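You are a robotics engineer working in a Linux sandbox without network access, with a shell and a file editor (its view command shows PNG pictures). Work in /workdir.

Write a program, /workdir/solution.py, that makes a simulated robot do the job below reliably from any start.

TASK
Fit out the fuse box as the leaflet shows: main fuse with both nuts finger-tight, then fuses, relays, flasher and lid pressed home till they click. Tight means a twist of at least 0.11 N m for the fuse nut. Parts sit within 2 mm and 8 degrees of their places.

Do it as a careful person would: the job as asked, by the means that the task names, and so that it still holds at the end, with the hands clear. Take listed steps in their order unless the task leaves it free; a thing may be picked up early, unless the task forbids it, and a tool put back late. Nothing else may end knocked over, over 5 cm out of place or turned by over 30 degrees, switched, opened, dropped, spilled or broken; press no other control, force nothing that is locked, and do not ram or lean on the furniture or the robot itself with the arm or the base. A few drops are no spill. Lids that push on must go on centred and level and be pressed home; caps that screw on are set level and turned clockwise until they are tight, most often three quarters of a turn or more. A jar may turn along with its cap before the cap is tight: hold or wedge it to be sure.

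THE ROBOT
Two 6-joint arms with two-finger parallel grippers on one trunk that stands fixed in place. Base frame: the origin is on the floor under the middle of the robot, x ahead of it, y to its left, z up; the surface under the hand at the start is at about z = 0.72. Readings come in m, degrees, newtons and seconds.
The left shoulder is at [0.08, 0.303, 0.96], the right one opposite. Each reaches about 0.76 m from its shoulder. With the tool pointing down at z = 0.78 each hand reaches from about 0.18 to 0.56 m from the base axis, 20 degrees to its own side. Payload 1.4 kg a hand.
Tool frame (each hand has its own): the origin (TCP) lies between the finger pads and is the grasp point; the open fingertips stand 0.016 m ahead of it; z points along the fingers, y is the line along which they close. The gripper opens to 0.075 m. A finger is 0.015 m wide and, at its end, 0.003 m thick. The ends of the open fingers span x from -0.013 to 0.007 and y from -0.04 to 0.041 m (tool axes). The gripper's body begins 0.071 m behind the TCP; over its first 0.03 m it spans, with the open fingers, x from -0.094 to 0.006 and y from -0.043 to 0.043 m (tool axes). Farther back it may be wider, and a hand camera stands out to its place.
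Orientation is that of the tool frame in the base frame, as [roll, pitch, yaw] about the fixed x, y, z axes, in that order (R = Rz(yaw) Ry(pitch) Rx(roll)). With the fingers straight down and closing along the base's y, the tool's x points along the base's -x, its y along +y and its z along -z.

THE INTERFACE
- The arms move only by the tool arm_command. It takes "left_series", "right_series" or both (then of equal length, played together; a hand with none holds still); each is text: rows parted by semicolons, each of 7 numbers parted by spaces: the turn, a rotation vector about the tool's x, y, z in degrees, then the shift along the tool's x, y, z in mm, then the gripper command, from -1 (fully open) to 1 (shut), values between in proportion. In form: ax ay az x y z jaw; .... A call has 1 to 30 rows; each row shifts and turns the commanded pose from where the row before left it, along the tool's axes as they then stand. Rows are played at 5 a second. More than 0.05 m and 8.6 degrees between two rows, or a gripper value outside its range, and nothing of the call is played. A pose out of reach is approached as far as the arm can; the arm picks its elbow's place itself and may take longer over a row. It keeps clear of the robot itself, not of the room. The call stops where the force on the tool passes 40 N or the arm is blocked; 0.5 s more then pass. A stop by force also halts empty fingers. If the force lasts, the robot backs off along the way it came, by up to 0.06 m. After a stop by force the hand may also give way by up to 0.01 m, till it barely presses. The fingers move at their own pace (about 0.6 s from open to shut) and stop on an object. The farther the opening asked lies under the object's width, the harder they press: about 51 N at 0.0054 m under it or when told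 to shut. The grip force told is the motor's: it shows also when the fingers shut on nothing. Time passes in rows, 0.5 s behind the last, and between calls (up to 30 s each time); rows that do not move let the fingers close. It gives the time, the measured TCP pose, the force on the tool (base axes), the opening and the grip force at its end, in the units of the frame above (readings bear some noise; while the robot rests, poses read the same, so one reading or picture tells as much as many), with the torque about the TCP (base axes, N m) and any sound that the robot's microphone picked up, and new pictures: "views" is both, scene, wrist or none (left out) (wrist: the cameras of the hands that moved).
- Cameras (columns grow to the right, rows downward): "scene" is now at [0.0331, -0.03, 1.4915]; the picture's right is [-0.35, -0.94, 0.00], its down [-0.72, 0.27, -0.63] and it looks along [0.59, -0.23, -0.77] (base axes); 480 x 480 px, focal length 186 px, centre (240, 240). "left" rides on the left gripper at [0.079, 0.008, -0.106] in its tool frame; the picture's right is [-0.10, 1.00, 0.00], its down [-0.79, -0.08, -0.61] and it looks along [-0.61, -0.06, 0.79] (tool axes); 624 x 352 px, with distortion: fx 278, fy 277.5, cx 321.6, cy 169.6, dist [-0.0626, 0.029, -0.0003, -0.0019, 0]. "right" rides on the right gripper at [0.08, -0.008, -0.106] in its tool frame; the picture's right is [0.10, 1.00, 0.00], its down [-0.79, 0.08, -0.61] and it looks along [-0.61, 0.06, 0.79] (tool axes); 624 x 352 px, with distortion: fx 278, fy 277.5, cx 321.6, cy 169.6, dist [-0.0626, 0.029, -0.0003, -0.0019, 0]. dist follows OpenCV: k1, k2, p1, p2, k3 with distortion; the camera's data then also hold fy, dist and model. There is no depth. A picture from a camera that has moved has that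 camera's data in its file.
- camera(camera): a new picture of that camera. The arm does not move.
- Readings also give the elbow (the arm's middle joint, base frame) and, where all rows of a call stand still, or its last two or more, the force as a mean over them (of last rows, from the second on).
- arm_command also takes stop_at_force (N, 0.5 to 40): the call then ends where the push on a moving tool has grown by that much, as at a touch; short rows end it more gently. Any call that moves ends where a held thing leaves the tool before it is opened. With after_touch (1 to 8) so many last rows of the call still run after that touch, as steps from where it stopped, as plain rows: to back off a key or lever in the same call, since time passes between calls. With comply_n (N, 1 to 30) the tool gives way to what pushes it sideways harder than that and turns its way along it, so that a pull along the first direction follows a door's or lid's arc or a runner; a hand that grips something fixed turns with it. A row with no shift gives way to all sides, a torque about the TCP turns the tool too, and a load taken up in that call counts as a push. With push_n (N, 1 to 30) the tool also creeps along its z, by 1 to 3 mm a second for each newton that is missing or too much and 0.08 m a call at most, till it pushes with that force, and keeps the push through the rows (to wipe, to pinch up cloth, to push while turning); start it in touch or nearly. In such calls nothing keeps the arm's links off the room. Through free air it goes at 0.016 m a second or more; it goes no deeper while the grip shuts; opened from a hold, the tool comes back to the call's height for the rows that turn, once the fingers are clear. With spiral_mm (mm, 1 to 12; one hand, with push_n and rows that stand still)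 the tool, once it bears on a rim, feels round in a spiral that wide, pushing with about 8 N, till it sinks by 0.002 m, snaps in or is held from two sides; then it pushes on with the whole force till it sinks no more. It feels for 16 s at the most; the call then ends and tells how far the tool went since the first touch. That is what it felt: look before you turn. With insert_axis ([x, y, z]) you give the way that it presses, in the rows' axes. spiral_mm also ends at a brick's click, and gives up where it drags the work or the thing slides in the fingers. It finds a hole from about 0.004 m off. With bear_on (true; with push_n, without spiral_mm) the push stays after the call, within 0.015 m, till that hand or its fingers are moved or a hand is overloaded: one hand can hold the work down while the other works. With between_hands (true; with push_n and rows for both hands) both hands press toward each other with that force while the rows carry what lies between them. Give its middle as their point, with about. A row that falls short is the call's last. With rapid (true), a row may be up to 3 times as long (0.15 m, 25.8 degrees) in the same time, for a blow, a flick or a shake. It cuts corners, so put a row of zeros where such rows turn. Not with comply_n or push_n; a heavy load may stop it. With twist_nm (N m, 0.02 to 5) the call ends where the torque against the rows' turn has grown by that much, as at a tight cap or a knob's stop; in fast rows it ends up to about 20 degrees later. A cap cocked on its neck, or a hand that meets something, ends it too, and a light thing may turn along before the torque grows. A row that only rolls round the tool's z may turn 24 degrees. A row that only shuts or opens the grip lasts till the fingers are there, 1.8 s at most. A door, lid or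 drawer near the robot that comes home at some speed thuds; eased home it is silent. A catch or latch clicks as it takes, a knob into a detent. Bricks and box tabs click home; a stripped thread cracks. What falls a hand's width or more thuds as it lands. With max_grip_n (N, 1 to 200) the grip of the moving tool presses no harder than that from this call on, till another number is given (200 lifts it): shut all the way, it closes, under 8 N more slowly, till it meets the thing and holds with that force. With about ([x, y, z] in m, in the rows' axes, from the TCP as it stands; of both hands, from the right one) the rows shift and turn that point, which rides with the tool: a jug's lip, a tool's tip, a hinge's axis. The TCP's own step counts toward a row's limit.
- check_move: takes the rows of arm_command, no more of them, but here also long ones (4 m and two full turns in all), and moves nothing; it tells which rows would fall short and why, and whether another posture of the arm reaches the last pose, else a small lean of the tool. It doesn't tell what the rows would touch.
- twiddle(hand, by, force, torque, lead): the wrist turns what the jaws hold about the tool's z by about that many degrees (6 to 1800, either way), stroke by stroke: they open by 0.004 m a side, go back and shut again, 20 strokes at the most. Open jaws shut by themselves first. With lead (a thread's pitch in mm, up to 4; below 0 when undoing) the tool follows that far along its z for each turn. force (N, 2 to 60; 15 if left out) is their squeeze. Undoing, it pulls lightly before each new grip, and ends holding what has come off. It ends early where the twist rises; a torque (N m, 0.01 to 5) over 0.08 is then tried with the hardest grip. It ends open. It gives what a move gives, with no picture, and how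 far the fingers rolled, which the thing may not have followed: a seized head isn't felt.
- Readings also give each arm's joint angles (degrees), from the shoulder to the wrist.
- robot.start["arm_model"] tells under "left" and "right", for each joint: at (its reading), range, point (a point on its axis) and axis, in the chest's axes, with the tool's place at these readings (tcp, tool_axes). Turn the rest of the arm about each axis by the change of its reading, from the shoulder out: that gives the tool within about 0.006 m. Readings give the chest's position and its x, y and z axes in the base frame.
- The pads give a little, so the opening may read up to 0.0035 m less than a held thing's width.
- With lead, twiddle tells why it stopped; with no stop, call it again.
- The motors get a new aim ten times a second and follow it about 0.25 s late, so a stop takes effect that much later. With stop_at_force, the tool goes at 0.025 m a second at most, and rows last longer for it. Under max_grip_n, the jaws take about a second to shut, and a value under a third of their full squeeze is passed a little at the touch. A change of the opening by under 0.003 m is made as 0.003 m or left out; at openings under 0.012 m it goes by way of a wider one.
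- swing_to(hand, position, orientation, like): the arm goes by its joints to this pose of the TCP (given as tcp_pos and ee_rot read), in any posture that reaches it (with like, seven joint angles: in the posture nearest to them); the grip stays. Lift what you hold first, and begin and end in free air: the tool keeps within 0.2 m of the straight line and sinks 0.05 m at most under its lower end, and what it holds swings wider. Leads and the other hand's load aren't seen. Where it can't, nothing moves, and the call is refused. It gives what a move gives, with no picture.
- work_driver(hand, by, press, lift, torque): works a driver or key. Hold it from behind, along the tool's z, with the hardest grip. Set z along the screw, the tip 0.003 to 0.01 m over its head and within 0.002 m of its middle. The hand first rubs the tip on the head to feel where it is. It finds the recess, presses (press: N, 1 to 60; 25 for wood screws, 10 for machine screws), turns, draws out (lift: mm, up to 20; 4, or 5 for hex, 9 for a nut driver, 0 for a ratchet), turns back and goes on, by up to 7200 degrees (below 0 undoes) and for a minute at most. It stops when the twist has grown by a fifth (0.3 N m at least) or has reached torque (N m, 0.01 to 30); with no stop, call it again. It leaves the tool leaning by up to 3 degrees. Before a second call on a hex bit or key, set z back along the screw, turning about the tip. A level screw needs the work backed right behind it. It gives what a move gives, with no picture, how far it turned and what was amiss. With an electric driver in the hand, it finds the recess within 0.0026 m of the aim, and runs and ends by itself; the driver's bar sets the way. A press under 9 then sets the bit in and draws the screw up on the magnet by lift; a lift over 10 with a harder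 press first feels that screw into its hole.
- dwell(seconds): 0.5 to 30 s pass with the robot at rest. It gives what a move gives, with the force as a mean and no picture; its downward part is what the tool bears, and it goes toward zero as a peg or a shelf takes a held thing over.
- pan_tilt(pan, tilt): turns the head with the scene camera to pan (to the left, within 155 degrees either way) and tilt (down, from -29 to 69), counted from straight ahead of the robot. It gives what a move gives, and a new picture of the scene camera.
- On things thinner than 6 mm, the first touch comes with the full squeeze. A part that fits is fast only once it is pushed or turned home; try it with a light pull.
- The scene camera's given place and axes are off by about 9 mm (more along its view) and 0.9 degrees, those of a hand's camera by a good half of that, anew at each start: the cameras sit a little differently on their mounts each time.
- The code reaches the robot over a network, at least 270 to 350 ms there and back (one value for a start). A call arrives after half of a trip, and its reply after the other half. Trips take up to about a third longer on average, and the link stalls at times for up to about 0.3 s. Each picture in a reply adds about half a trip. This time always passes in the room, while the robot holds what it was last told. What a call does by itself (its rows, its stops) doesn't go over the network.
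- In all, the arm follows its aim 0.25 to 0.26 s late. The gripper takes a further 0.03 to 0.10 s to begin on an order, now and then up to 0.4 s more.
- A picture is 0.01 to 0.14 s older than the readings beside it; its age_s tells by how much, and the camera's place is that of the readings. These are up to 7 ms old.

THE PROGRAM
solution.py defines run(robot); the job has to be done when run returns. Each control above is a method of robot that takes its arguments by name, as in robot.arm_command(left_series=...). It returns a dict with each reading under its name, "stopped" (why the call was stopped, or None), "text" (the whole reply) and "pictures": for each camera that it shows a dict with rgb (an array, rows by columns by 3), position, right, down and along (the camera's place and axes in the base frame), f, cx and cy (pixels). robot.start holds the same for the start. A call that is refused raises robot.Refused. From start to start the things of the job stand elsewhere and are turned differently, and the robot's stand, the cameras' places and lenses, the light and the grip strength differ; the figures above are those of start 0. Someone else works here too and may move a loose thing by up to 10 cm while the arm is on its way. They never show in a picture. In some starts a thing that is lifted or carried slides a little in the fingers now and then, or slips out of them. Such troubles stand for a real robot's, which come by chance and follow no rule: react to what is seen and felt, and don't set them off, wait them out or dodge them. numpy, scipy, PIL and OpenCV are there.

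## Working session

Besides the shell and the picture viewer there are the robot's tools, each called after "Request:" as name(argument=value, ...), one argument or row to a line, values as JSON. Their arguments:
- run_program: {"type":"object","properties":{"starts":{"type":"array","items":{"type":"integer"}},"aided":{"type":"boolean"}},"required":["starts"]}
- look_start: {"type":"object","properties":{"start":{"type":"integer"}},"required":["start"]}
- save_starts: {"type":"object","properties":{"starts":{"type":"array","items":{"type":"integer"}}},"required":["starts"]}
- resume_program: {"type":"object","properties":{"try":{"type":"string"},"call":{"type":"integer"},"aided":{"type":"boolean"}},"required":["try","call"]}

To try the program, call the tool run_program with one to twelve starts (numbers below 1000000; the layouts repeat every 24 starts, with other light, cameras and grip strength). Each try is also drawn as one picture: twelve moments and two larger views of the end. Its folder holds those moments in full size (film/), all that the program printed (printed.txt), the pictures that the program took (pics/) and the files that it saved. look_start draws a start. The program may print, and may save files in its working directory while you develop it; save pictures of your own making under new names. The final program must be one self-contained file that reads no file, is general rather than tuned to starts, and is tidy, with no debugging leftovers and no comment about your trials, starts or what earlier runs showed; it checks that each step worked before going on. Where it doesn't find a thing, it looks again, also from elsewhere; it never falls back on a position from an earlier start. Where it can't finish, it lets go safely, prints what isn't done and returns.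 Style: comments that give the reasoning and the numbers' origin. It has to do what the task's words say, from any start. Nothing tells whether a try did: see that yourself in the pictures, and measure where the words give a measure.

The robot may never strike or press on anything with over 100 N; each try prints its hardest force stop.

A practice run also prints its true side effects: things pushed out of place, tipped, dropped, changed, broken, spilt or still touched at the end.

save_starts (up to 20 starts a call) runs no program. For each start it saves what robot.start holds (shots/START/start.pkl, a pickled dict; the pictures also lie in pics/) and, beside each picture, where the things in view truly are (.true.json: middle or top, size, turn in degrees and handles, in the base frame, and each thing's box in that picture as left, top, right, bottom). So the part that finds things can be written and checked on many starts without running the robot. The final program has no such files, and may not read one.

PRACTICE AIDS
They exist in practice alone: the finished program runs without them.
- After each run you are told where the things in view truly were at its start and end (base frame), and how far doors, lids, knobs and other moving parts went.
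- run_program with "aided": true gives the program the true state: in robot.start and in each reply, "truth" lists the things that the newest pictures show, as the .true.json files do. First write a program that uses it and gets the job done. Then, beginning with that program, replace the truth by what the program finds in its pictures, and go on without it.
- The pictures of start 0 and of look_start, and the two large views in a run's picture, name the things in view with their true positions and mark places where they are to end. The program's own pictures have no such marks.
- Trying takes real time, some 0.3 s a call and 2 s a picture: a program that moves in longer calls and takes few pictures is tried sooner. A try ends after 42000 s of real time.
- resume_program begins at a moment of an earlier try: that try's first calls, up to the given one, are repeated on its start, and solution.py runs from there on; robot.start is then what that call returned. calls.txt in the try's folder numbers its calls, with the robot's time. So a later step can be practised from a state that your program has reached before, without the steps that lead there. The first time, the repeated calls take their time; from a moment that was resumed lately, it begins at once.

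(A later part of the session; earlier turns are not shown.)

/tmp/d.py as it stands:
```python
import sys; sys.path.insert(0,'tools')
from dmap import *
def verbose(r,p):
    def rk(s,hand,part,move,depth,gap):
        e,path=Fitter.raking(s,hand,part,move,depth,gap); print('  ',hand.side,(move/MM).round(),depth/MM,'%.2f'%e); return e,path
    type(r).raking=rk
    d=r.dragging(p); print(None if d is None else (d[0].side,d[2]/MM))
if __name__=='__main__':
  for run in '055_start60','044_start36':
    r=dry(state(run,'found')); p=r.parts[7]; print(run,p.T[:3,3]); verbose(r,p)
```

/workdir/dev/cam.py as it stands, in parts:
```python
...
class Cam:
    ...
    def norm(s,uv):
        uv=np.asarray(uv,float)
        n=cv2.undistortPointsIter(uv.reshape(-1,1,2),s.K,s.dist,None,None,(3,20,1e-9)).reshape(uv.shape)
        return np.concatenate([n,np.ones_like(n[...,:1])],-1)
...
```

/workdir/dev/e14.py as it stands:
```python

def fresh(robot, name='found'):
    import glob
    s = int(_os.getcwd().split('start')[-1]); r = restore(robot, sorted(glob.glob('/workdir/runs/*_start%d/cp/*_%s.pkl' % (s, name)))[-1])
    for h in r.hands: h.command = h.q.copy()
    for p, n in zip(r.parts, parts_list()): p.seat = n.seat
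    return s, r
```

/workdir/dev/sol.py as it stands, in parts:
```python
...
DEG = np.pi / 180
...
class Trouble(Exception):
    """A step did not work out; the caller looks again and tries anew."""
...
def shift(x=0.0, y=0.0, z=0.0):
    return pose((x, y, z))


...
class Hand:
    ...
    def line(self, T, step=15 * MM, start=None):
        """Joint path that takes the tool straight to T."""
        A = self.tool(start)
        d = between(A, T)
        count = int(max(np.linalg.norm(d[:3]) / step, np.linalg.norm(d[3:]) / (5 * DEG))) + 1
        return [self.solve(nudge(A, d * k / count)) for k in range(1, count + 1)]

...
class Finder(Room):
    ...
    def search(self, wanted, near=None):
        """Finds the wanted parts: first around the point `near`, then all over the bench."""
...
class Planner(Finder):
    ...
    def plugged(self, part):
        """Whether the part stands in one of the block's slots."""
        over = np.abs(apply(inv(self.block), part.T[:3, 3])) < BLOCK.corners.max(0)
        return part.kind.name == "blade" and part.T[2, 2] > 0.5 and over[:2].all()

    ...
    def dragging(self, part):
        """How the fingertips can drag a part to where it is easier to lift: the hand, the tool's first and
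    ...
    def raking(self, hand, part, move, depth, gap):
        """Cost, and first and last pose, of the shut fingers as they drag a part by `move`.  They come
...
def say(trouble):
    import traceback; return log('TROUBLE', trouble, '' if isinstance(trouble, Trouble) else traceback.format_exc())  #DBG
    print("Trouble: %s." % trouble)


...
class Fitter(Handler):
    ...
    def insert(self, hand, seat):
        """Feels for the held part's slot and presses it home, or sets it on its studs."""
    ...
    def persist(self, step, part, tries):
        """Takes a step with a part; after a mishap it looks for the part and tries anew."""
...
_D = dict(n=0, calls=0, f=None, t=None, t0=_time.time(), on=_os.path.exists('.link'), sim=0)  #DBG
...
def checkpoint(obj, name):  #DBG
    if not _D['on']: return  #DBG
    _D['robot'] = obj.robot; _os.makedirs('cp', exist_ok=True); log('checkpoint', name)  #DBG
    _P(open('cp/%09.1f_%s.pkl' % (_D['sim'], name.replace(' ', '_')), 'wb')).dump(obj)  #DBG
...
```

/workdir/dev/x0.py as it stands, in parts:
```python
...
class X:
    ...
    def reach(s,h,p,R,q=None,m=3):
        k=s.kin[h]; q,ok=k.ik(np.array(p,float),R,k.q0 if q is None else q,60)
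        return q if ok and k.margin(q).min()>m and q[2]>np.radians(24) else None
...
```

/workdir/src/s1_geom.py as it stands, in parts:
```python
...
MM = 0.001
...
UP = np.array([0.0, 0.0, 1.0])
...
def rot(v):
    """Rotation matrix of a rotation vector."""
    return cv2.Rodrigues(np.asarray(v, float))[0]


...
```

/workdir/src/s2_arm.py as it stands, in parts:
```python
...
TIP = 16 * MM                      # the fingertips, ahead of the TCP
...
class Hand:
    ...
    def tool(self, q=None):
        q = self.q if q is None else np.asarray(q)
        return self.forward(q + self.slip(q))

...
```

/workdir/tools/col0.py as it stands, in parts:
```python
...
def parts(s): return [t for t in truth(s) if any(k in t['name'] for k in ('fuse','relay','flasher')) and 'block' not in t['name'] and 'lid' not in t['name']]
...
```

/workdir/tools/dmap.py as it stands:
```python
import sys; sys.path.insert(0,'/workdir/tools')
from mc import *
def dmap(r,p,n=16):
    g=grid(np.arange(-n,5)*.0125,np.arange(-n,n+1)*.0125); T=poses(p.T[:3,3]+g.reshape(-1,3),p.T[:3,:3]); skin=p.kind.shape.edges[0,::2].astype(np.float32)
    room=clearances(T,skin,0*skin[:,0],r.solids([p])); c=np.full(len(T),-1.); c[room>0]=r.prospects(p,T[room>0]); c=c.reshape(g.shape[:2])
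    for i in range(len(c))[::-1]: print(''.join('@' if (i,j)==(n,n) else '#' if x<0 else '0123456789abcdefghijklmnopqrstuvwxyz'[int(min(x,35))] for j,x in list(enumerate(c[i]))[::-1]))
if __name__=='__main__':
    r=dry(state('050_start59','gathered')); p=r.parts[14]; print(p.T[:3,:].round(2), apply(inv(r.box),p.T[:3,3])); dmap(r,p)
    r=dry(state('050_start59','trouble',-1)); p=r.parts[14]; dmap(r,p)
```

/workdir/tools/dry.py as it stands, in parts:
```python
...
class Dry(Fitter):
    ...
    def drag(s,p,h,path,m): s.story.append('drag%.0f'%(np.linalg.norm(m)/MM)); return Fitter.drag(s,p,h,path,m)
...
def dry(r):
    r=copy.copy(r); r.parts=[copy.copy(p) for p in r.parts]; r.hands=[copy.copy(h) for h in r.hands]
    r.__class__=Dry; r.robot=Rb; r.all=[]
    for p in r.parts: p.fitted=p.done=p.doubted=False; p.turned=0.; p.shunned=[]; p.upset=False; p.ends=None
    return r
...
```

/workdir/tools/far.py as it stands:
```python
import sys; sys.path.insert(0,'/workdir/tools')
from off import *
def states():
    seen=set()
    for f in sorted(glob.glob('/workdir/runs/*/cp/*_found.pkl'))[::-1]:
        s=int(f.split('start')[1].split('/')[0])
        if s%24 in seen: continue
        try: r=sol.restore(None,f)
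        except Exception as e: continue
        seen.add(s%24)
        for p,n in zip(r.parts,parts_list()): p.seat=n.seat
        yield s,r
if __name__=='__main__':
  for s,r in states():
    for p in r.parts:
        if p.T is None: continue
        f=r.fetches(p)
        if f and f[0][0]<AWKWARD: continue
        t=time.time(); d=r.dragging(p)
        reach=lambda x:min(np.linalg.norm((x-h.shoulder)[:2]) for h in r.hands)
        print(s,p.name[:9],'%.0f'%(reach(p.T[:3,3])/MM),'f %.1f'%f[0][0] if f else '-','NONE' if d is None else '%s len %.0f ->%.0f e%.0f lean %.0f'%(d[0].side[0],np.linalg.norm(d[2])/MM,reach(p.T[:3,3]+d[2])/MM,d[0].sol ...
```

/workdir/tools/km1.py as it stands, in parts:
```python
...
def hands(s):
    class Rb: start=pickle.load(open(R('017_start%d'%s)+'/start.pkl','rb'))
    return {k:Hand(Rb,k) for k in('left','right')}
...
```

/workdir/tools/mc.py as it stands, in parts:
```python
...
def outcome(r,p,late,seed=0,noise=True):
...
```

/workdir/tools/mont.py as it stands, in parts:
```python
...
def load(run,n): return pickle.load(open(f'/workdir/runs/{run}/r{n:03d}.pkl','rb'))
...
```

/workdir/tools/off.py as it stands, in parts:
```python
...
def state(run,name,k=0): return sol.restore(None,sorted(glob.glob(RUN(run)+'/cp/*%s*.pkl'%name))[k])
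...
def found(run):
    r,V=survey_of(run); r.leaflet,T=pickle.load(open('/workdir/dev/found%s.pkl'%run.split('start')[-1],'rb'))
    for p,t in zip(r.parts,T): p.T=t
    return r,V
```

```bash
cd /workdir && sed -n 53,170p src/s2_arm.py; cat > /tmp/e.py <<'E'
import sys; sys.path.insert(0,'tools')
from dmap import *
r=state('055_start60','found'); h=r.hands[0]; print(h.limits/DEG)
rng=np.random.default_rng(0)
for el in 18,20,22,26,30,36:
  n=400000; q=np.c_[np.zeros(n)+20,rng.uniform(75,115,n),np.full(n,el),rng.uniform(-40,40,n),rng.uniform(60,120,n),rng.uniform(-115,115,n)]*DEG
  T=h.tool(q); tip=T[:,:3,3]+T[:,:3,2]*TIP; rr=np.linalg.norm((tip-h.shoulder)[:,:2],axis=1)
  for z in .725,.745:
    k=np.flatnonzero(np.abs(tip[:,2]-z)<1e-3); k=k[rr[k].argmax()]; print(el,z,'%.4f'%rr[k],(q[k]/DEG).round(),np.arccos(-T[k,2,2])/DEG)
E
python3 /tmp/e.py
```

```text
    def __init__(self, robot, side):
        self.robot, self.side = robot, side
        start, model = robot.start, robot.start["arm_model"][side]
        chest = np.array(start["chest position"], float)
        self.q_start = np.array(model["at"])[JOINTS] * DEG
        self.limits = np.array(model["range"])[JOINTS] * DEG
        self.points = np.array(model["point"])[JOINTS] + chest
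        self.axes = np.array([unit(model["axis"][j]) for j in JOINTS])
        self.twists = np.zeros((6, 4, 4))
        self.twists[:, :3, :3], self.twists[:, :3, 3] = np.cross(np.eye(3), self.axes[:, None]), np.cross(self.points, self.axes)
        axes = Rotation.from_matrix(np.array(model["tool_axes"]).T).as_matrix()
        self.tool_start = pose(model["tcp"] + chest, axes)
        self.shoulder, hinge, elbow, pitch, yaw, _ = self.points
        wrist = yaw + self.axes[4] * ((pitch - yaw) @ self.axes[4])     # where the last two axes meet
        self.wrist = apply(inv(self.tool_start), wrist)
        self.hinge = np.linalg.norm((hinge - self.shoulder)[:2]) + 1j * (hinge - self.shoulder)[2]
        self.links = np.linalg.norm([elbow - hinge, pitch - elbow, wrist - pitch], axis=1)
        self.signs = np.sign(self.angles(self.forward(self.q_start + 0.01)) - self.angles(self.tool_start))
        self.zeros = self.q_start - self.signs * self.angles(self.tool_start)
        self.edge = {1: FRICTION.copy(), -1: FRICTION.copy()}
        self.jaw = -1.0
        self.load, self.grip = None, None       # the part that is held, and its pose in the tool frame
        self.heard = ""
        self.box = None                         # the box as this hand's camera last had it
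        self.adrift, self.stop = False, None    # after a stop the command is unknown
        self.read(start)
        self.command = self.q.copy()
        self.eye_drawn = inv(self.forward(self.q)) @ View(start["pictures"][side]).T
        self.set_errors(np.zeros(18))
        self.sightings = []

    # -- kinematics

    def chain(self, q):
        """Tool poses by the arm's model, and their Jacobians (joints by rows; shift, then turn)."""
        angles = (q - self.q_start)[..., None, None]
        M = np.eye(4) + np.sin(angles) * self.twists + (1 - np.cos(angles)) * (self.twists @ self.twists)
        for j in range(1, 6):
            M[..., j, :, :] = M[..., j - 1, :, :] @ M[..., j, :, :]
        T = M[..., 5, :, :] @ self.tool_start
        axes, points = ((M[..., :3, :3] @ vectors[..., None])[..., 0] for vectors in (self.axes, self.points))
        return T, np.concatenate([np.cross(axes, T[..., None, :3, 3] - points - M[..., :3, 3]), axes], -1)

    def forward(self, q):
        return self.chain(q)[0]

    def droop(self, q):
        """How far the joints give under the arm's weight: 0.44 degrees at the shoulder and 0.68 at the
        wrist for a level link; the wrist's yaw has 0.17 of play to each side."""
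        _, lift, bend, wrist, yaw, _ = np.moveaxis((q - self.zeros) * self.signs, -1, 0)
        level = np.cos(lift - bend + wrist)
        shoulder = np.cos(lift) + 0.6 * np.cos(lift - bend) + 0.25 * level
        none = np.zeros_like(level)
        return np.stack([none, -0.44 * shoulder, none, -0.68 * level * np.cos(yaw), -0.17 * np.tanh(10 * np.sin(yaw)), none], -1) * DEG * self.signs

    def slip(self, q):
        """True joint angles less the readings.  Besides a fixed offset and the droop there is a share
        that acts like a shift and a tilt of the arm's foot, up to 8.6 degrees in any joint.  Form and
        figures were fitted to pictures of the box from some hundred postures."""
        T, J = self.chain(q)
        wanted = J[..., :3] @ (self.foot + np.cross(self.tilt, T[..., :3, 3] - self.shoulder))[..., None] + J[..., 3:] @ self.tilt[:, None]
        share = np.linalg.solve(J @ np.swapaxes(J, -1, -2) + 0.008 ** 2 * np.eye(6), wanted)[..., 0]
        return self.offsets + self.droop(q) + share / np.maximum(1, np.abs(share).max(-1, keepdims=True) / (8.6 * DEG))

    def tool(self, q=None):
        q = self.q if q is None else np.asarray(q)
        return self.forward(q + self.slip(q))

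    def set_errors(self, errors):
        """Errors of the six joints, of the camera's place (6) and of the arm's foot (3 shifts, 3 turns).

        The same fit gives their means, and shows that the large errors of the wrist come with others
        that keep the tool near its place: 4.2 mm of the foot for a degree of pitch, and 0.3 degrees of
        the first joint for one of yaw.
        """
        self.errors = errors
        self.offsets = errors[:6] + [0.3 * errors[4] - errors[17], 0.09 * DEG, 0.2 * DEG, 0, 0, 0]
        self.eye = nudge(self.eye_drawn, errors[6:12])
        self.foot = errors[12:15] + (np.array([4.2, 0, -0.6]) * errors[3] / DEG + [1.3, 0, -1.4]) * MM
        self.tilt = errors[15:] - (0, 0.89 * DEG, 0)

    def angles(self, T):
        """The arm's six angles for tool poses T, each up to a sign and a constant; NaN if too far.

        Shoulder, elbow and wrist pitch work in one upright plane, in which a point is written as a
        complex number: reach + i height.
        """
        wrist = T[..., :3, :3] @ self.wrist + T[..., :3, 3] - self.shoulder
        swing = np.arctan2(wrist[..., 1], wrist[..., 0])
        flat = (T[..., 0, :3] + 1j * T[..., 1, :3]) * np.exp(-1j * swing)[..., None]
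        x, y, z = np.moveaxis(flat.real + 1j * T[..., 2, :3], -1, 0)
        z = z / np.abs(z)
        upper, fore, short = self.links
        span = np.hypot(wrist[..., 0], wrist[..., 1]) + 1j * wrist[..., 2] - short * z - self.hinge
        cosine = (np.abs(span) ** 2 - upper ** 2 - fore ** 2) / (2 * upper * fore)
        bend = np.arccos(np.where(np.abs(cosine) < 1, cosine, np.nan))
        lift = np.angle(span) + np.arctan2(fore * np.sin(bend), upper + fore * np.cos(bend))
        return np.stack([swing, lift, bend, wrap(np.angle(z) - lift + bend), np.arcsin(flat.imag[..., 2].clip(-1, 1)),
                         np.arctan2((y / z).imag, -(x / z).imag)], -1)

    def postures(self, T, elbow=BENT, margin=4 * DEG):
        """Readings at which the tool is truly at the poses T; NaN where the arm cannot take them."""
        true = self.angles(T) * self.signs + self.zeros
        q = true - self.offsets
        near = ((q > self.limits[:, 0] - 5 * DEG) & (q < self.limits[:, 1] + 5 * DEG)).all(-1)
        for _ in range(5 * near.any()):
            q[near] = true[near] - self.slip(q[near])
        fine = near & ((q > self.limits[:, 0] + margin) & (q < self.limits[:, 1] - margin)).all(-1) & (q[..., 2] > elbow)
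        return np.where(fine[..., None], q, np.nan)

    def solve(self, T):
        q = self.postures(T, STRETCHED - 4 * DEG, DEG)
        if np.isnan(q[0]):
            raise Trouble("out of the %s arm's reach" % self.side)
        return q

    # -- readings

[[-148.  173.]
 [ -88.  118.]
 [   2.  175.]
 [ -88.   88.]
 [   2.  178.]
 [-118.  118.]]
18 0.725 0.7577 [ 20. 104.  18. -10.  78. -98.] 69.95730744472516
18 0.745 0.7637 [ 20. 104.  18. -16.  83. -83.] 75.82431718628385
20 0.725 0.7564 [ 20. 105.  20. -19.  78. -79.] 76.22581069418432
20 0.745 0.7626 [ 20. 103.  20. -17.  77. -93.] 75.70229228499923
22 0.725 0.7550 [ 20. 102.  22. -17.  79. -74.] 73.93016078588568
22 0.745 0.7611 [ 20. 101.  22. -16.  79. -86.] 74.7084898586009
26 0.725 0.7522 [  20.  101.   26.  -15.   81. -106.] 69.98796402587139
26 0.745 0.7580 [ 20. 101.  26. -22.  81. -85.] 76.89349717596978
30 0.725 0.7483 [ 20.  99.  30. -23.  78. -73.] 75.24571177589674
30 0.745 0.7544 [ 20.  97.  30. -16. 108. 106.] 71.0018173951932
36 0.725 0.7412 [  20.   97.   36.  -20.   82. -105.] 69.64855707402688
36 0.745 0.7477 [ 20.  94.  36. -21. 106.  94.] 72.29065682152759
```

```bash
cd /workdir && cat > /tmp/d2.py <<'E'
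import sys; sys.path[:0]=['tools','/tmp']
from d import *
for run in '055_start60','044_start36':
    r=dry(state(run,'found')); p=r.parts[7]; h=r.hands[0]
    for lid in 1,0:
        if not lid: r.parts[-1].T=None
        for ang in 90,105,120,135,150:
            m=rot(UP*ang*DEG)@X
            print(run,lid,ang,[('%.2f'%Fitter.raking(r,h,p,m*l,d*MM,g*MM)[0]) for l,d,g in ((.1,5.5,2.5),(.04,5.5,2.5),(.02,5.5,2.5),(.06,3,0),(.02,3,0))])
E
python3 /tmp/d2.py; grep -n "def attitudes" -A10 src/s1_geom.py; sed -n 1,40p src/s3_box.py
```

```text
055_start60 1 90 ['inf', '2.66', '2.66', '2.21', '1.79']
055_start60 1 105 ['inf', 'inf', 'inf', '2.52', '2.52']
055_start60 1 120 ['inf', 'inf', 'inf', '5.07', '5.07']
055_start60 1 135 ['inf', 'inf', 'inf', 'inf', 'inf']
055_start60 1 150 ['inf', 'inf', 'inf', '3.26', '3.26']
055_start60 0 90 ['2.05', '2.05', '2.05', '1.44', '1.44']
055_start60 0 105 ['1.96', '1.96', '1.96', '1.26', '1.26']
055_start60 0 120 ['3.65', '3.65', '3.65', '1.93', '1.93']
055_start60 0 135 ['inf', 'inf', 'inf', '4.06', '4.06']
055_start60 0 150 ['inf', 'inf', 'inf', '3.25', '3.25']
044_start36 1 90 ['inf', '3.40', '2.56', '2.17', '1.76']
044_start36 1 105 ['inf', 'inf', 'inf', '2.46', '2.46']
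044_start36 1 120 ['inf', 'inf', 'inf', '4.89', '4.89']
044_start36 1 135 ['inf', 'inf', 'inf', '2.86', '2.86']
044_start36 1 150 ['inf', 'inf', 'inf', '3.19', '3.19']
044_start36 0 90 ['1.93', '1.93', '1.93', '1.01', '1.01']
044_start36 0 105 ['1.61', '1.61', '1.61', '1.24', '1.24']
044_start36 0 120 ['3.46', '3.46', '3.46', '1.88', '1.88']
044_start36 0 135 ['inf', 'inf', 'inf', '2.86', '2.86']
044_start36 0 150 ['inf', 'inf', 'inf', '3.08', '3.08']
93:def attitudes(yaw, lean=0.0, roll=0.0, side=0.0):
94-    """Tool orientations: fingers down, facing `yaw`, leaning forward by `lean` and to the left by
95-    `side`.  Without roll the camera is behind the fingers."""
96-    yaw, lean, roll, side = np.broadcast_arrays(yaw, lean, roll, side)
97-    R = Rotation.from_euler("ZYX", np.stack([yaw, -lean, side], -1))
98-    return (R * Rotation.from_euler("YZ", np.stack([np.full(roll.shape, np.pi), roll], -1))).as_matrix()
99-
100-
101-def combinations(*values):
102-    """Every combination of the values, as one flat array for each argument."""
103-    return [a.ravel() for a in np.meshgrid(*values, indexing="ij")]


# ---------------------------------------------------------------- the fuse box
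# Box frame: origin in the middle of the top, x to the back (the blade fuses are in front), y to the
# left.  All figures were measured on a mosaic of hand-camera pictures of the top.

BOX_HALF = np.array([67.5, 95.0]) * MM
BOX_HEIGHT = 28 * MM
# The white print: centre of brightness x, y, middle x, y, size x, y and amount of white (mm, mm2).
MARKS = np.array(
    [(23.97, 70.16, 23.5, 70.1, 10.8, 22.0, 105), (24.43, 23.09, 23.5, 23.1, 10.8, 21.2, 95),
     (24.17, -23.89, 23.5, -23.9, 10.8, 22.0, 107), (23.71, -70.47, 23.7, -69.7, 5.0, 27.3, 63),
     (-12.36, 74.46, -12.3, 74.3, 6.4, 14.2, 38), (-12.40, 36.23, -12.3, 36.3, 6.4, 14.4, 38),
     (-16.34, -42.46, -16.3, -42.8, 5.8, 36.3, 106)]
    + [(x, y, -60.3, 70 - 20 * k, 6.6, 4.8 if white < 20 else 9.2, white) for k, (x, y, white) in enumerate(
        [(-60.48, 69.84, 27), (-60.44, 49.80, 27), (-60.36, 29.97, 29), (-60.43, 9.79, 27),
         (-60.29, -10.05, 30), (-60.37, -30.19, 29), (-60.21, -49.81, 17), (-60.32, -69.87, 30)])])
MARK_POINTS = np.c_[MARKS[:, :2] * MM, np.zeros(len(MARKS))]
STUDS = np.array([(0.5, -18.0, 0.0), (0.5, -68.0, 0.0)]) * MM
STUD_TOP = 19 * MM
CASE = brick((-68, -95.5, -28), (68, 95.5, 0), None)
LEDGE = brick((-72.5, -100, -12), (72.5, 100, -6), None)        # the lid rests on it
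FLANGES = brick((-60, -119, -28), (60, 119, -24), None)
BOLTS = [prism(5.5, -24, -20, None, 8, at) for at in itertools.product((-45, 45), (-110, 110))]
POSTS = [prism(4, 0, STUD_TOP / MM, None, 8, stud[:2] / MM) for stud in STUDS]
# A wooden parts block lies beside the box.  Behind them stands the leaflet, leaning back by 36 degrees.
BLOCK = brick((-84, -104, -28), (84, 104, -12), None)
BLOCK_PLACE = shift(0.01, -0.255)
LEAFLET = brick((0, -210, 0), (60, 210, 330), None)
LEAFLET_LEAN = turn(y=36 * DEG)
NEIGHBOUR = brick((-100, 530, -28), (400, 1000, 50), None)        # the things of another job
# The box is bolted to the bench, which stands in a corner of the room under a window sill.
BENCH = brick((-335, -620, -28), (440, 1000, 32), None)
WALLS = [brick((-900, -800, -30), (450, -620, 900), None), brick((-900, -800, 180), (-100, -565, 260), None)]


def sketch_box(xs, ys):
    """The box's top as a grey picture over a grid of the box frame."""
    P = grid(xs, ys)[..., :2]
    image = np.where((np.abs(P) < BOX_HALF).all(-1), 0.0, 0.35)
```

```bash
cd /workdir && tools/ed <<'E'
sub('s7','''    def dragging(self, part):
        """How the fingertips can drag a part to where it is easier to lift: the hand, the tool's first and
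        last pose, and the part's shift.  None if they cannot."""''','''    def dragging(self, part, detour):
        """How the fingertips can drag a part toward where it is easier to lift: the hand, the tool's first and
        last pose, and the part's shift.  None if they cannot.  On the way it may be worse off by `detour`."""''',
'''        drags = sorted(((line[k], shifts[k]) for line, shifts in zip(cost, moves) for k in [2 + line[2:].argmin()]), key=lambda drag: drag[0])
        best = np.inf, None
        for (after, whole), hand in itertools.product(drags[:14], self.hands):
            # The later ways need less reach.  What is left of a long drag is planned anew.
            for longest, depth, gap, risk in (0.1, 5.5 * MM, 2.5 * MM, 0), (0.04, 5.5 * MM, 2.5 * MM, 1.5), (0.06, 3 * MM, 0, 3):
                if after < cost[0, 0] - 0.3 and after + risk < best[0]:
                    move = whole * min(1, longest / np.linalg.norm(whole))
                    extra, path = self.raking(hand, part, move, depth, gap)
                    if after + risk + extra < best[0]:
                        best = after + risk + extra, (hand, path, move)
''','''        best, cost = (np.inf, None), cost - cost[0, 0]
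        for i, hand in itertools.product(np.argsort(cost[:, 2:].min(1))[:14], self.hands):
            # The later ways need less reach.  What is left of a long drag is planned anew.
            for longest, depth, gap, risk in (0.1, 5.5 * MM, 2.5 * MM, 0), (0.04, 5.5 * MM, 2.5 * MM, 1.5), (0.06, 3 * MM, 0, 3):
                after, k = cost[i, 2:].min(), min(2 + cost[i, 2:].argmin(), round(longest / 0.005))
                if after < -0.3 and cost[i, k] < detour and after + risk < best[0]:
                    extra, path = self.raking(hand, part, moves[i, k], depth, gap)
                    if after + risk + extra < best[0]:
                        best = after + risk + extra, (hand, path, moves[i, k])
''')
sub('s8','else self.dragging(part)\n','else self.dragging(part, 0.5)\n',
'''        raise Trouble("no grip can lift the " + part.name)
''','''        dragging = self.dragging(part, np.inf)
        if dragging is None:
            raise Trouble("no grip can lift the " + part.name)
        self.drag(part, *dragging)
''')
sub('s1','''class Trouble(Exception):
    """A step did not work out; the caller looks again and tries anew."""
''','''class Trouble(Exception):
    """A step did not work out; the caller looks again and tries anew."""


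class Lost(Trouble):
    """A part is nowhere on the bench."""
''')
sub('s6','''        self.search([part], near)
''','''        self.search([part], near)
        if part.T is None:
            raise Lost("the %s was not found" % part.name)
''')
sub('s9','''                if part.T is None:
                    print("The %s was not found." % part.name)
                    break
                return step(part)
            except (Trouble, self.robot.Refused, ValueError, IndexError) as trouble:
                say(trouble)
                checkpoint(self, 'trouble')  #DBG
''','''                return step(part)
            except (*MISHAPS, self.robot.Refused) as trouble:
                say(trouble)
                checkpoint(self, 'trouble')  #DBG
                if isinstance(trouble, Lost):
                    break
''','''            except (Trouble, self.robot.Refused) as trouble:''','''            except (*MISHAPS, self.robot.Refused) as trouble:''',
'''    except (Trouble, robot.Refused) as trouble:''','''    except (*MISHAPS, robot.Refused) as trouble:''',
'''STROKES = 60 ''','''MISHAPS = (Trouble, ValueError, IndexError, TypeError)        # the last three: a search that came up empty
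STROKES = 60 ''')
E
cat tools/dry.py; ls /tmp/*.txt /tmp/mc* 2>/dev/null; python3 -c "
import pickle,glob;print([len(pickle.load(open(f,'rb'))) for f in glob.glob('dev/hard?.pkl')])"
```

```text
import sys; sys.path.insert(0,'/workdir/tools')
from far import *
import sol, copy
def follow(h,path,**k):
    if len(path): h.q=np.array(path[-1]); h.command=h.q.copy()
def settle(h,T,*a,**k): follow(h,[h.solve(T)]); return 0.0
def set_opening(h,o): h.opening=min(o,FULL_OPENING); h.jaw=0
Hand.follow,Hand.settle,Hand.set_opening=follow,settle,set_opening
Hand.play=Hand.rebase=Hand.press=Hand.ease=lambda *a,**k:True
Hand.view=lambda h:None
sol.read_print=lambda kind,T,*a:T
class Dry(Fitter):
    def look(s,h): return None
    def paint(s,*a): pass
    def locate(s,*a,**k): return True
    def block_astray(s,v): return False
    def trace_held(s,kind,T,*a): return T
    def shut(s,h,w): h.opening=w-1*MM; h.jaw=1; return True
    def lower(s,h,T,within=0): settle(h,T)
    def in_hand(s,h,T): s.travel(h,h.solve(T))
    def search_again(s,p):
        up=p.kind.up(p.T)
        if abs(up@{"blade":Z,"main":Y}.get(p.kind.name,0*Z))>.5 and not s.plugged(p): up=p.kind.ups[0]
        if p.T[2,:3]@up<.95 or p.T[2,3]<s.bench+.001:
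            a=p.T[:3,:3]@(X if abs(up[2])>.5 else Z); p.T=p.kind.resting(up,p.T[0,3],p.T[1,3],heading(a),s.bench)
        else: p.T=s.rested(p.kind,p.T[None])[0] if not s.plugged(p) else p.T
    def insert(s,h,seat): settle(h,s.box@seat@inv(h.grip)); h.set_opening(h.opening+RELEASE)
    cover=insert
    def screw(s,p):
        h=s.fitting_grips(p)[0][1]; s.story.append('S'+'/'.join(str(None if x is None else len(x)*5-5) for x in [s.stroke(h,p,z*MM) for z in (7.5,5,2.5,0)])); p.T=s.box@p.seat
    def pick(s,h,p,g,o,twist=0.,anyhow=False): s.story.append('%s%s%.0f%s'%('' if p is s.now else '(%d)'%s.parts.index(p),h.side[0],g.lean/DEG,'t%.0f'%(twist/DEG) if twist else '')); return Fitter.pick(s,h,p,g,o,twist,anyhow)
    def lay(s,h,P): s.story.append('lay%.0f'%P[2,2]); return Fitter.lay(s,h,P)
    def drag(s,p,h,path,m): s.story.append('drag%.0f'%(np.linalg.norm(m)/MM)); return Fitter.drag(s,p,h,path,m)
    def persist(s,step,p,n):
        s.story,s.now,t=[],p,time.time(); sol.say=lambda e:s.story.append('!!%s'%(e if isinstance(e,Trouble) else __import__('traceback').format_exc())); Fitter.persist(s,step,p,min(n,2))
        if time.time()-t>15: s.story.append('%.0fs'%(time.time()-t))
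        s.all.append((s.parts.index(p),step.__name__,s.story))
class Rb:
    class Refused(Exception): pass
def dry(r):
    r=copy.copy(r); r.parts=[copy.copy(p) for p in r.parts]; r.hands=[copy.copy(h) for h in r.hands]
    r.__class__=Dry; r.robot=Rb; r.all=[]
    for p in r.parts: p.fitted=p.done=p.doubted=False; p.turned=0.; p.shunned=[]; p.upset=False; p.ends=None
    return r
if __name__=='__main__':
  for s,r in states():
    if sys.argv[1:] and str(s%24) not in sys.argv[1:]: continue
    r=dry(r); t=time.time()
    for p in r.parts:
        if p.T is None: p.done=True; print('missing',p.name)
    r.fit_all()
    print(s%24,'%.0fs'%(time.time()-t),[p.name for p in r.parts if not p.done],'; '.join('%s%d %s'%(n[0]*(n!='fit'),k,' '.join(st)) for k,n,st in r.all if len(st)>3 or any(x[0] in '!dS(' for x in st)),flush=True)
/tmp/a.txt
/tmp/b.txt
/tmp/d0.txt
/tmp/d1.txt
/tmp/d2.txt
/tmp/mc0.txt
/tmp/mc0.txt
/tmp/mc1.txt
/tmp/mc1.txt
[78, 87]
```

```bash
cd /workdir && sed -i 's/p.fitted=p.done=p.doubted=False/p.fitted=p.done=p.doubted=p.reread=False/' tools/dry.py && sed -i 's/    for p, n in zip(r.parts, parts_list()): p.seat = n.seat/    for p, n in zip(r.parts, parts_list()): p.__dict__ = {**n.__dict__, **p.__dict__, "seat": n.seat}/' dev/e14.py && cat /tmp/mc0.txt /tmp/mc1.txt | awk '{n[$2]++} END{for(k in n)print k,n[k]}'; cp /tmp/mc0.txt /tmp/old0.txt; cp /tmp/mc1.txt /tmp/old1.txt; cat > /tmp/f.py <<'E'
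import sys; sys.path.insert(0,'tools')
from dmap import *
for run in '055_start60','044_start36':
  for k in 7,6,4:
    for seed in 0,1:
        r=dry(state(run,'found')); t=time.time(); print(run,k,outcome(r,r.parts[k],False,seed),'%.0fs'%(time.time()-t),flush=True)
E
python3 /tmp/f.py
```

```text
OK 24
FAIL 9
055_start60 7 (True, 'drag35 drag30 l50t-12 lay0 | l0') 6s
055_start60 7 (True, 'drag35 drag25 | l50t-12 lay0 l0') 7s
055_start60 6 (True, 'drag100 | r40 lay0 r0') 2s
055_start60 6 (True, 'drag100 | r40 lay0 r0') 2s
055_start60 4 (True, 'drag85 | r40 lay0 r0') 3s
055_start60 4 (True, 'drag85 | r40 lay0 r0') 3s
044_start36 7 (True, 'drag60 | l50 lay0 l0') 3s
044_start36 7 (True, 'drag60 | l50 lay0 l0') 3s
044_start36 6 (True, 'drag100 | r40 lay0 r0') 2s
044_start36 6 (True, 'drag100 | r40 lay0 r0') 2s
044_start36 4 (True, 'drag85 | r40 lay0 r0') 3s
044_start36 4 (True, 'drag85 | r40 lay0 r0') 3s
```

```bash
cd /workdir && cat > dev/e24.py <<'E'

def run(robot):
    s, r = fresh(robot); _D['limit'] = 14 * 60
    try:
        if s % 24 == 12:
            p = r.parts[7]; r.persist(r.gather, p, 2)
        else:
            p = [p for p in r.parts if r.plugged(p)][0]
        r.persist(r.fit, p, 3)
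    except _Stop: print('time')
E
tools/build dev/e14.py dev/e24.py; ls runs/*_start{47,71,36,60}/cp/*found*
```

```text
runs/044_start36/cp/0000560.6_found.pkl
runs/048_start47/cp/0000579.6_found.pkl
runs/055_start60/cp/0000555.1_found.pkl
runs/055_start71/cp/0000952.7_found.pkl
```

Request:
run_program(
  starts=[60,71,47,36],
)

```text
start 60: the program ran to its end; ended at 334 s after 165 calls; force stops 0; side effects: fb relay2 is still touched; picture: runs/056_start60/film.png
truly, at the start (base frame, m): main fuse middle [0.539, 0.206, 0.726], turned 22.0 degrees; ten amp fuse middle [0.317, -0.158, 0.722], turned 65.0 degrees; fifteen amp fuse middle [0.675, -0.315, 0.722], turned -158.0 degrees; twenty amp fuse middle [0.48, 0.077, 0.722], turned 140.0 degrees; ten amp fuse middle [0.479, 0.032, 0.722], turned 174.0 degrees; thirty amp fuse middle [0.404, 0.074, 0.722], turned -160.0 degrees; fifteen amp fuse middle [0.69, -0.41, 0.722], turned -9.0 degrees; five amp fuse middle [0.344, -0.219, 0.722], turned 79.0 degrees; twenty amp fuse middle [0.393, -0.404, 0.722], turned 65.0 degrees; horn relay middle [0.42, -0.037, 0.734], turned 60.0 degrees; fan relay middle [0.764, -0.31, 0.734], turned -35.0 degrees; pump relay middle [0.736, 0.055, 0.734], turned 80.0 degrees; flasher unit middle [0.34, -0.289, 0.734], turned -89.0 degrees; cartridge fuse middle [0.398, -0.288, 0.726], turned 83.0 degrees; fuse nut middle [0.459, -0.073, 0.725], turned -160.0 degrees; fuse box lid middle [0.716, 0.219, 0.749], turned 144.0 degrees
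truly, at the end (base frame, m): main fuse middle [0.539, 0.206, 0.726], turned 22.0 degrees; ten amp fuse middle [0.317, -0.158, 0.722], turned 65.0 degrees; fifteen amp fuse middle [0.675, -0.315, 0.722], turned -158.0 degrees; twenty amp fuse middle [0.48, 0.077, 0.722], turned 140.0 degrees; ten amp fuse middle [0.479, 0.032, 0.722], turned 174.0 degrees; fifteen amp fuse middle [0.69, -0.41, 0.722], turned -9.0 degrees; five amp fuse middle [0.344, -0.219, 0.722], turned 79.0 degrees; twenty amp fuse middle [0.393, -0.404, 0.722], turned 65.0 degrees; horn relay middle [0.42, -0.037, 0.734], turned 60.0 degrees; fan relay middle [0.764, -0.31, 0.734], turned -35.0 degrees; pump relay middle [0.633, -0.07, 0.755], turned -105.0 degrees; flasher unit middle [0.34, -0.289, 0.734], turned -89.0 degrees; cartridge fuse middle [0.398, -0.288, 0.726], turned 83.0 degrees; cartridge fuse middle [0.752, -0.226, 0.726], turned -178.0 degrees; fuse nut middle [0.459, -0.073, 0.725], turned -160.0 degrees; fuse box lid middle [0.716, 0.219, 0.749], turned 144.0 degrees

start 71: the program ran to its end; ended at 485 s after 265 calls; force stops 0; side effects: none; picture: runs/056_start71/film.png
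truly, at the start (base frame, m): main fuse middle [0.301, 0.059, 0.726], turned -132.0 degrees; ten amp fuse middle [0.478, -0.374, 0.739], turned 13.0 degrees; fifteen amp fuse middle [0.396, -0.464, 0.722], turned 49.0 degrees; twenty amp fuse middle [0.677, -0.311, 0.722], turned 1.0 degrees; ten amp fuse middle [0.669, -0.123, 0.722], turned -98.0 degrees; thirty amp fuse middle [0.368, -0.101, 0.722], turned -70.0 degrees; fifteen amp fuse middle [0.276, -0.352, 0.722], turned -159.0 degrees; five amp fuse middle [0.46, -0.199, 0.722], turned 135.0 degrees; twenty amp fuse middle [0.534, -0.159, 0.729], turned -144.0 degrees; horn relay middle [0.29, -0.131, 0.734], turned -68.0 degrees; fan relay middle [0.585, -0.166, 0.734], turned -179.0 degrees; pump relay middle [0.595, -0.054, 0.734], turned 87.0 degrees; flasher unit middle [0.356, -0.293, 0.734], turned -135.0 degrees; cartridge fuse middle [0.421, -0.359, 0.726], turned 124.0 degrees; cartridge fuse middle [0.716, -0.182, 0.726], turned -158.0 degrees; fuse nut middle [0.554, 0.089, 0.725], turned -52.0 degrees
truly, at the end (base frame, m): main fuse middle [0.301, 0.059, 0.726], turned -132.0 degrees; ten amp fuse middle [0.429, -0.059, 0.751], turned 103.0 degrees; twenty amp fuse middle [0.677, -0.311, 0.722], turned 1.0 degrees; ten amp fuse middle [0.669, -0.123, 0.722], turned -98.0 degrees; thirty amp fuse middle [0.368, -0.101, 0.722], turned -70.0 degrees; five amp fuse middle [0.46, -0.199, 0.722], turned -45.0 degrees; twenty amp fuse middle [0.53, -0.15, 0.733], turned -77.0 degrees; horn relay middle [0.29, -0.131, 0.734], turned -68.0 degrees; fan relay middle [0.633, -0.11, 0.734], turned 149.0 degrees; pump relay middle [0.595, -0.054, 0.734], turned 87.0 degrees; flasher unit middle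 [0.356, -0.293, 0.734], turned -135.0 degrees; cartridge fuse middle [0.716, -0.182, 0.726], turned -158.0 degrees; fuse nut middle [0.554, 0.089, 0.725], turned -52.0 degrees; fuse box lid middle [0.522, 0.247, 0.749], turned 97.0 degrees; fuse block middle [0.556, -0.256, 0.732], turned -77.0 degrees; long lead boot middle [0.312, 0.527, 0.728], turned 13.0 degrees

start 47: the program ran to its end; ended at 309 s after 149 calls; force stops 0; side effects: none; picture: runs/056_start47/film.png
truly, at the start (base frame, m): main fuse middle [0.301, 0.059, 0.726], turned -132.0 degrees; ten amp fuse middle [0.478, -0.374, 0.739], turned 13.0 degrees; fifteen amp fuse middle [0.396, -0.464, 0.722], turned 49.0 degrees; ten amp fuse middle [0.669, -0.123, 0.722], turned -98.0 degrees; thirty amp fuse middle [0.368, -0.101, 0.722], turned -70.0 degrees; fifteen amp fuse middle [0.276, -0.352, 0.722], turned -159.0 degrees; five amp fuse middle [0.46, -0.199, 0.722], turned 135.0 degrees; twenty amp fuse middle [0.534, -0.159, 0.729], turned -144.0 degrees; horn relay middle [0.29, -0.131, 0.734], turned -68.0 degrees; fan relay middle [0.585, -0.166, 0.734], turned -179.0 degrees; pump relay middle [0.595, -0.054, 0.734], turned 87.0 degrees; flasher unit middle [0.356, -0.293, 0.734], turned -135.0 degrees; cartridge fuse middle [0.421, -0.359, 0.726], turned 124.0 degrees; cartridge fuse middle [0.716, -0.182, 0.726], turned -158.0 degrees; fuse nut middle [0.554, 0.089, 0.725], turned -52.0 degrees; fuse nut middle [0.298, 0.256, 0.725], turned -174.0 degrees
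truly, at the end (base frame, m): main fuse middle [0.301, 0.059, 0.726], turned -132.0 degrees; ten amp fuse middle [0.429, -0.059, 0.751], turned 103.0 degrees; twenty amp fuse middle [0.677, -0.311, 0.722], turned 1.0 degrees; ten amp fuse middle [0.669, -0.123, 0.722], turned -98.0 degrees; thirty amp fuse middle [0.368, -0.101, 0.722], turned -70.0 degrees; five amp fuse middle [0.46, -0.199, 0.722], turned 135.0 degrees; twenty amp fuse middle [0.534, -0.159, 0.729], turned -144.0 degrees; horn relay middle [0.29, -0.131, 0.734], turned -68.0 degrees; fan relay middle [0.585, -0.166, 0.734], turned -179.0 degrees; flasher unit middle [0.356, -0.293, 0.734], turned -135.0 degrees; cartridge fuse middle [0.716, -0.182, 0.726], turned -158.0 degrees; fuse nut middle [0.554, 0.089, 0.725], turned -52.0 degrees; fuse box lid middle [0.522, 0.247, 0.749], turned 97.0 degrees; fuse block middle [0.541, -0.305, 0.728], turned -78.0 degrees; long lead boot middle [0.312, 0.527, 0.728], turned 13.0 degrees; short lead boot middle [0.254, 0.568, 0.728], turned -167.0 degrees

start 36: the program ran to its end; ended at 291 s after 150 calls; force stops 0; side effects: none; picture: runs/056_start36/film.png
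truly, at the start (base frame, m): main fuse middle [0.539, 0.206, 0.726], turned 22.0 degrees; ten amp fuse middle [0.317, -0.158, 0.722], turned 65.0 degrees; fifteen amp fuse middle [0.675, -0.315, 0.722], turned -158.0 degrees; twenty amp fuse middle [0.48, 0.077, 0.722], turned 140.0 degrees; ten amp fuse middle [0.479, 0.032, 0.722], turned 174.0 degrees; thirty amp fuse middle [0.404, 0.074, 0.722], turned -160.0 degrees; fifteen amp fuse middle [0.69, -0.41, 0.722], turned -9.0 degrees; five amp fuse middle [0.344, -0.219, 0.722], turned 79.0 degrees; twenty amp fuse middle [0.392, -0.404, 0.722], turned 65.0 degrees; horn relay middle [0.42, -0.037, 0.734], turned 60.0 degrees; fan relay middle [0.763, -0.31, 0.734], turned -35.0 degrees; pump relay middle [0.736, 0.055, 0.734], turned 80.0 degrees; flasher unit middle [0.34, -0.289, 0.734], turned -89.0 degrees; cartridge fuse middle [0.398, -0.288, 0.726], turned 83.0 degrees; cartridge fuse middle [0.752, -0.226, 0.726], turned -178.0 degrees; fuse nut middle [0.459, -0.073, 0.725], turned -160.0 degrees
truly, at the end (base frame, m): main fuse middle [0.539, 0.206, 0.726], turned 22.0 degrees; ten amp fuse middle [0.317, -0.158, 0.722], turned 65.0 degrees; fifteen amp fuse middle [0.675, -0.315, 0.722], turned -158.0 degrees; twenty amp fuse middle [0.48, 0.077, 0.722], turned 140.0 degrees; ten amp fuse middle [0.479, 0.032, 0.722], turned 174.0 degrees; fifteen amp fuse middle [0.69, -0.41, 0.722], turned -9.0 degrees; five amp fuse middle [0.344, -0.219, 0.722], turned 79.0 degrees; twenty amp fuse middle [0.392, -0.404, 0.722], turned 65.0 degrees; horn relay middle [0.42, -0.037, 0.734], turned 60.0 degrees; fan relay middle [0.763, -0.31, 0.734], turned -35.0 degrees; pump relay middle [0.632, -0.07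, 0.755], turned -105.0 degrees; flasher unit middle [0.34, -0.289, 0.734], turned -89.0 degrees; cartridge fuse middle [0.752, -0.226, 0.726], turned -178.0 degrees; fuse nut middle [0.459, -0.073, 0.725], turned -160.0 degrees; fuse box lid middle [0.775, 0.205, 0.749], turned 144.0 degrees; fuse block middle [0.542, -0.285, 0.728], turned -105.0 degrees
```

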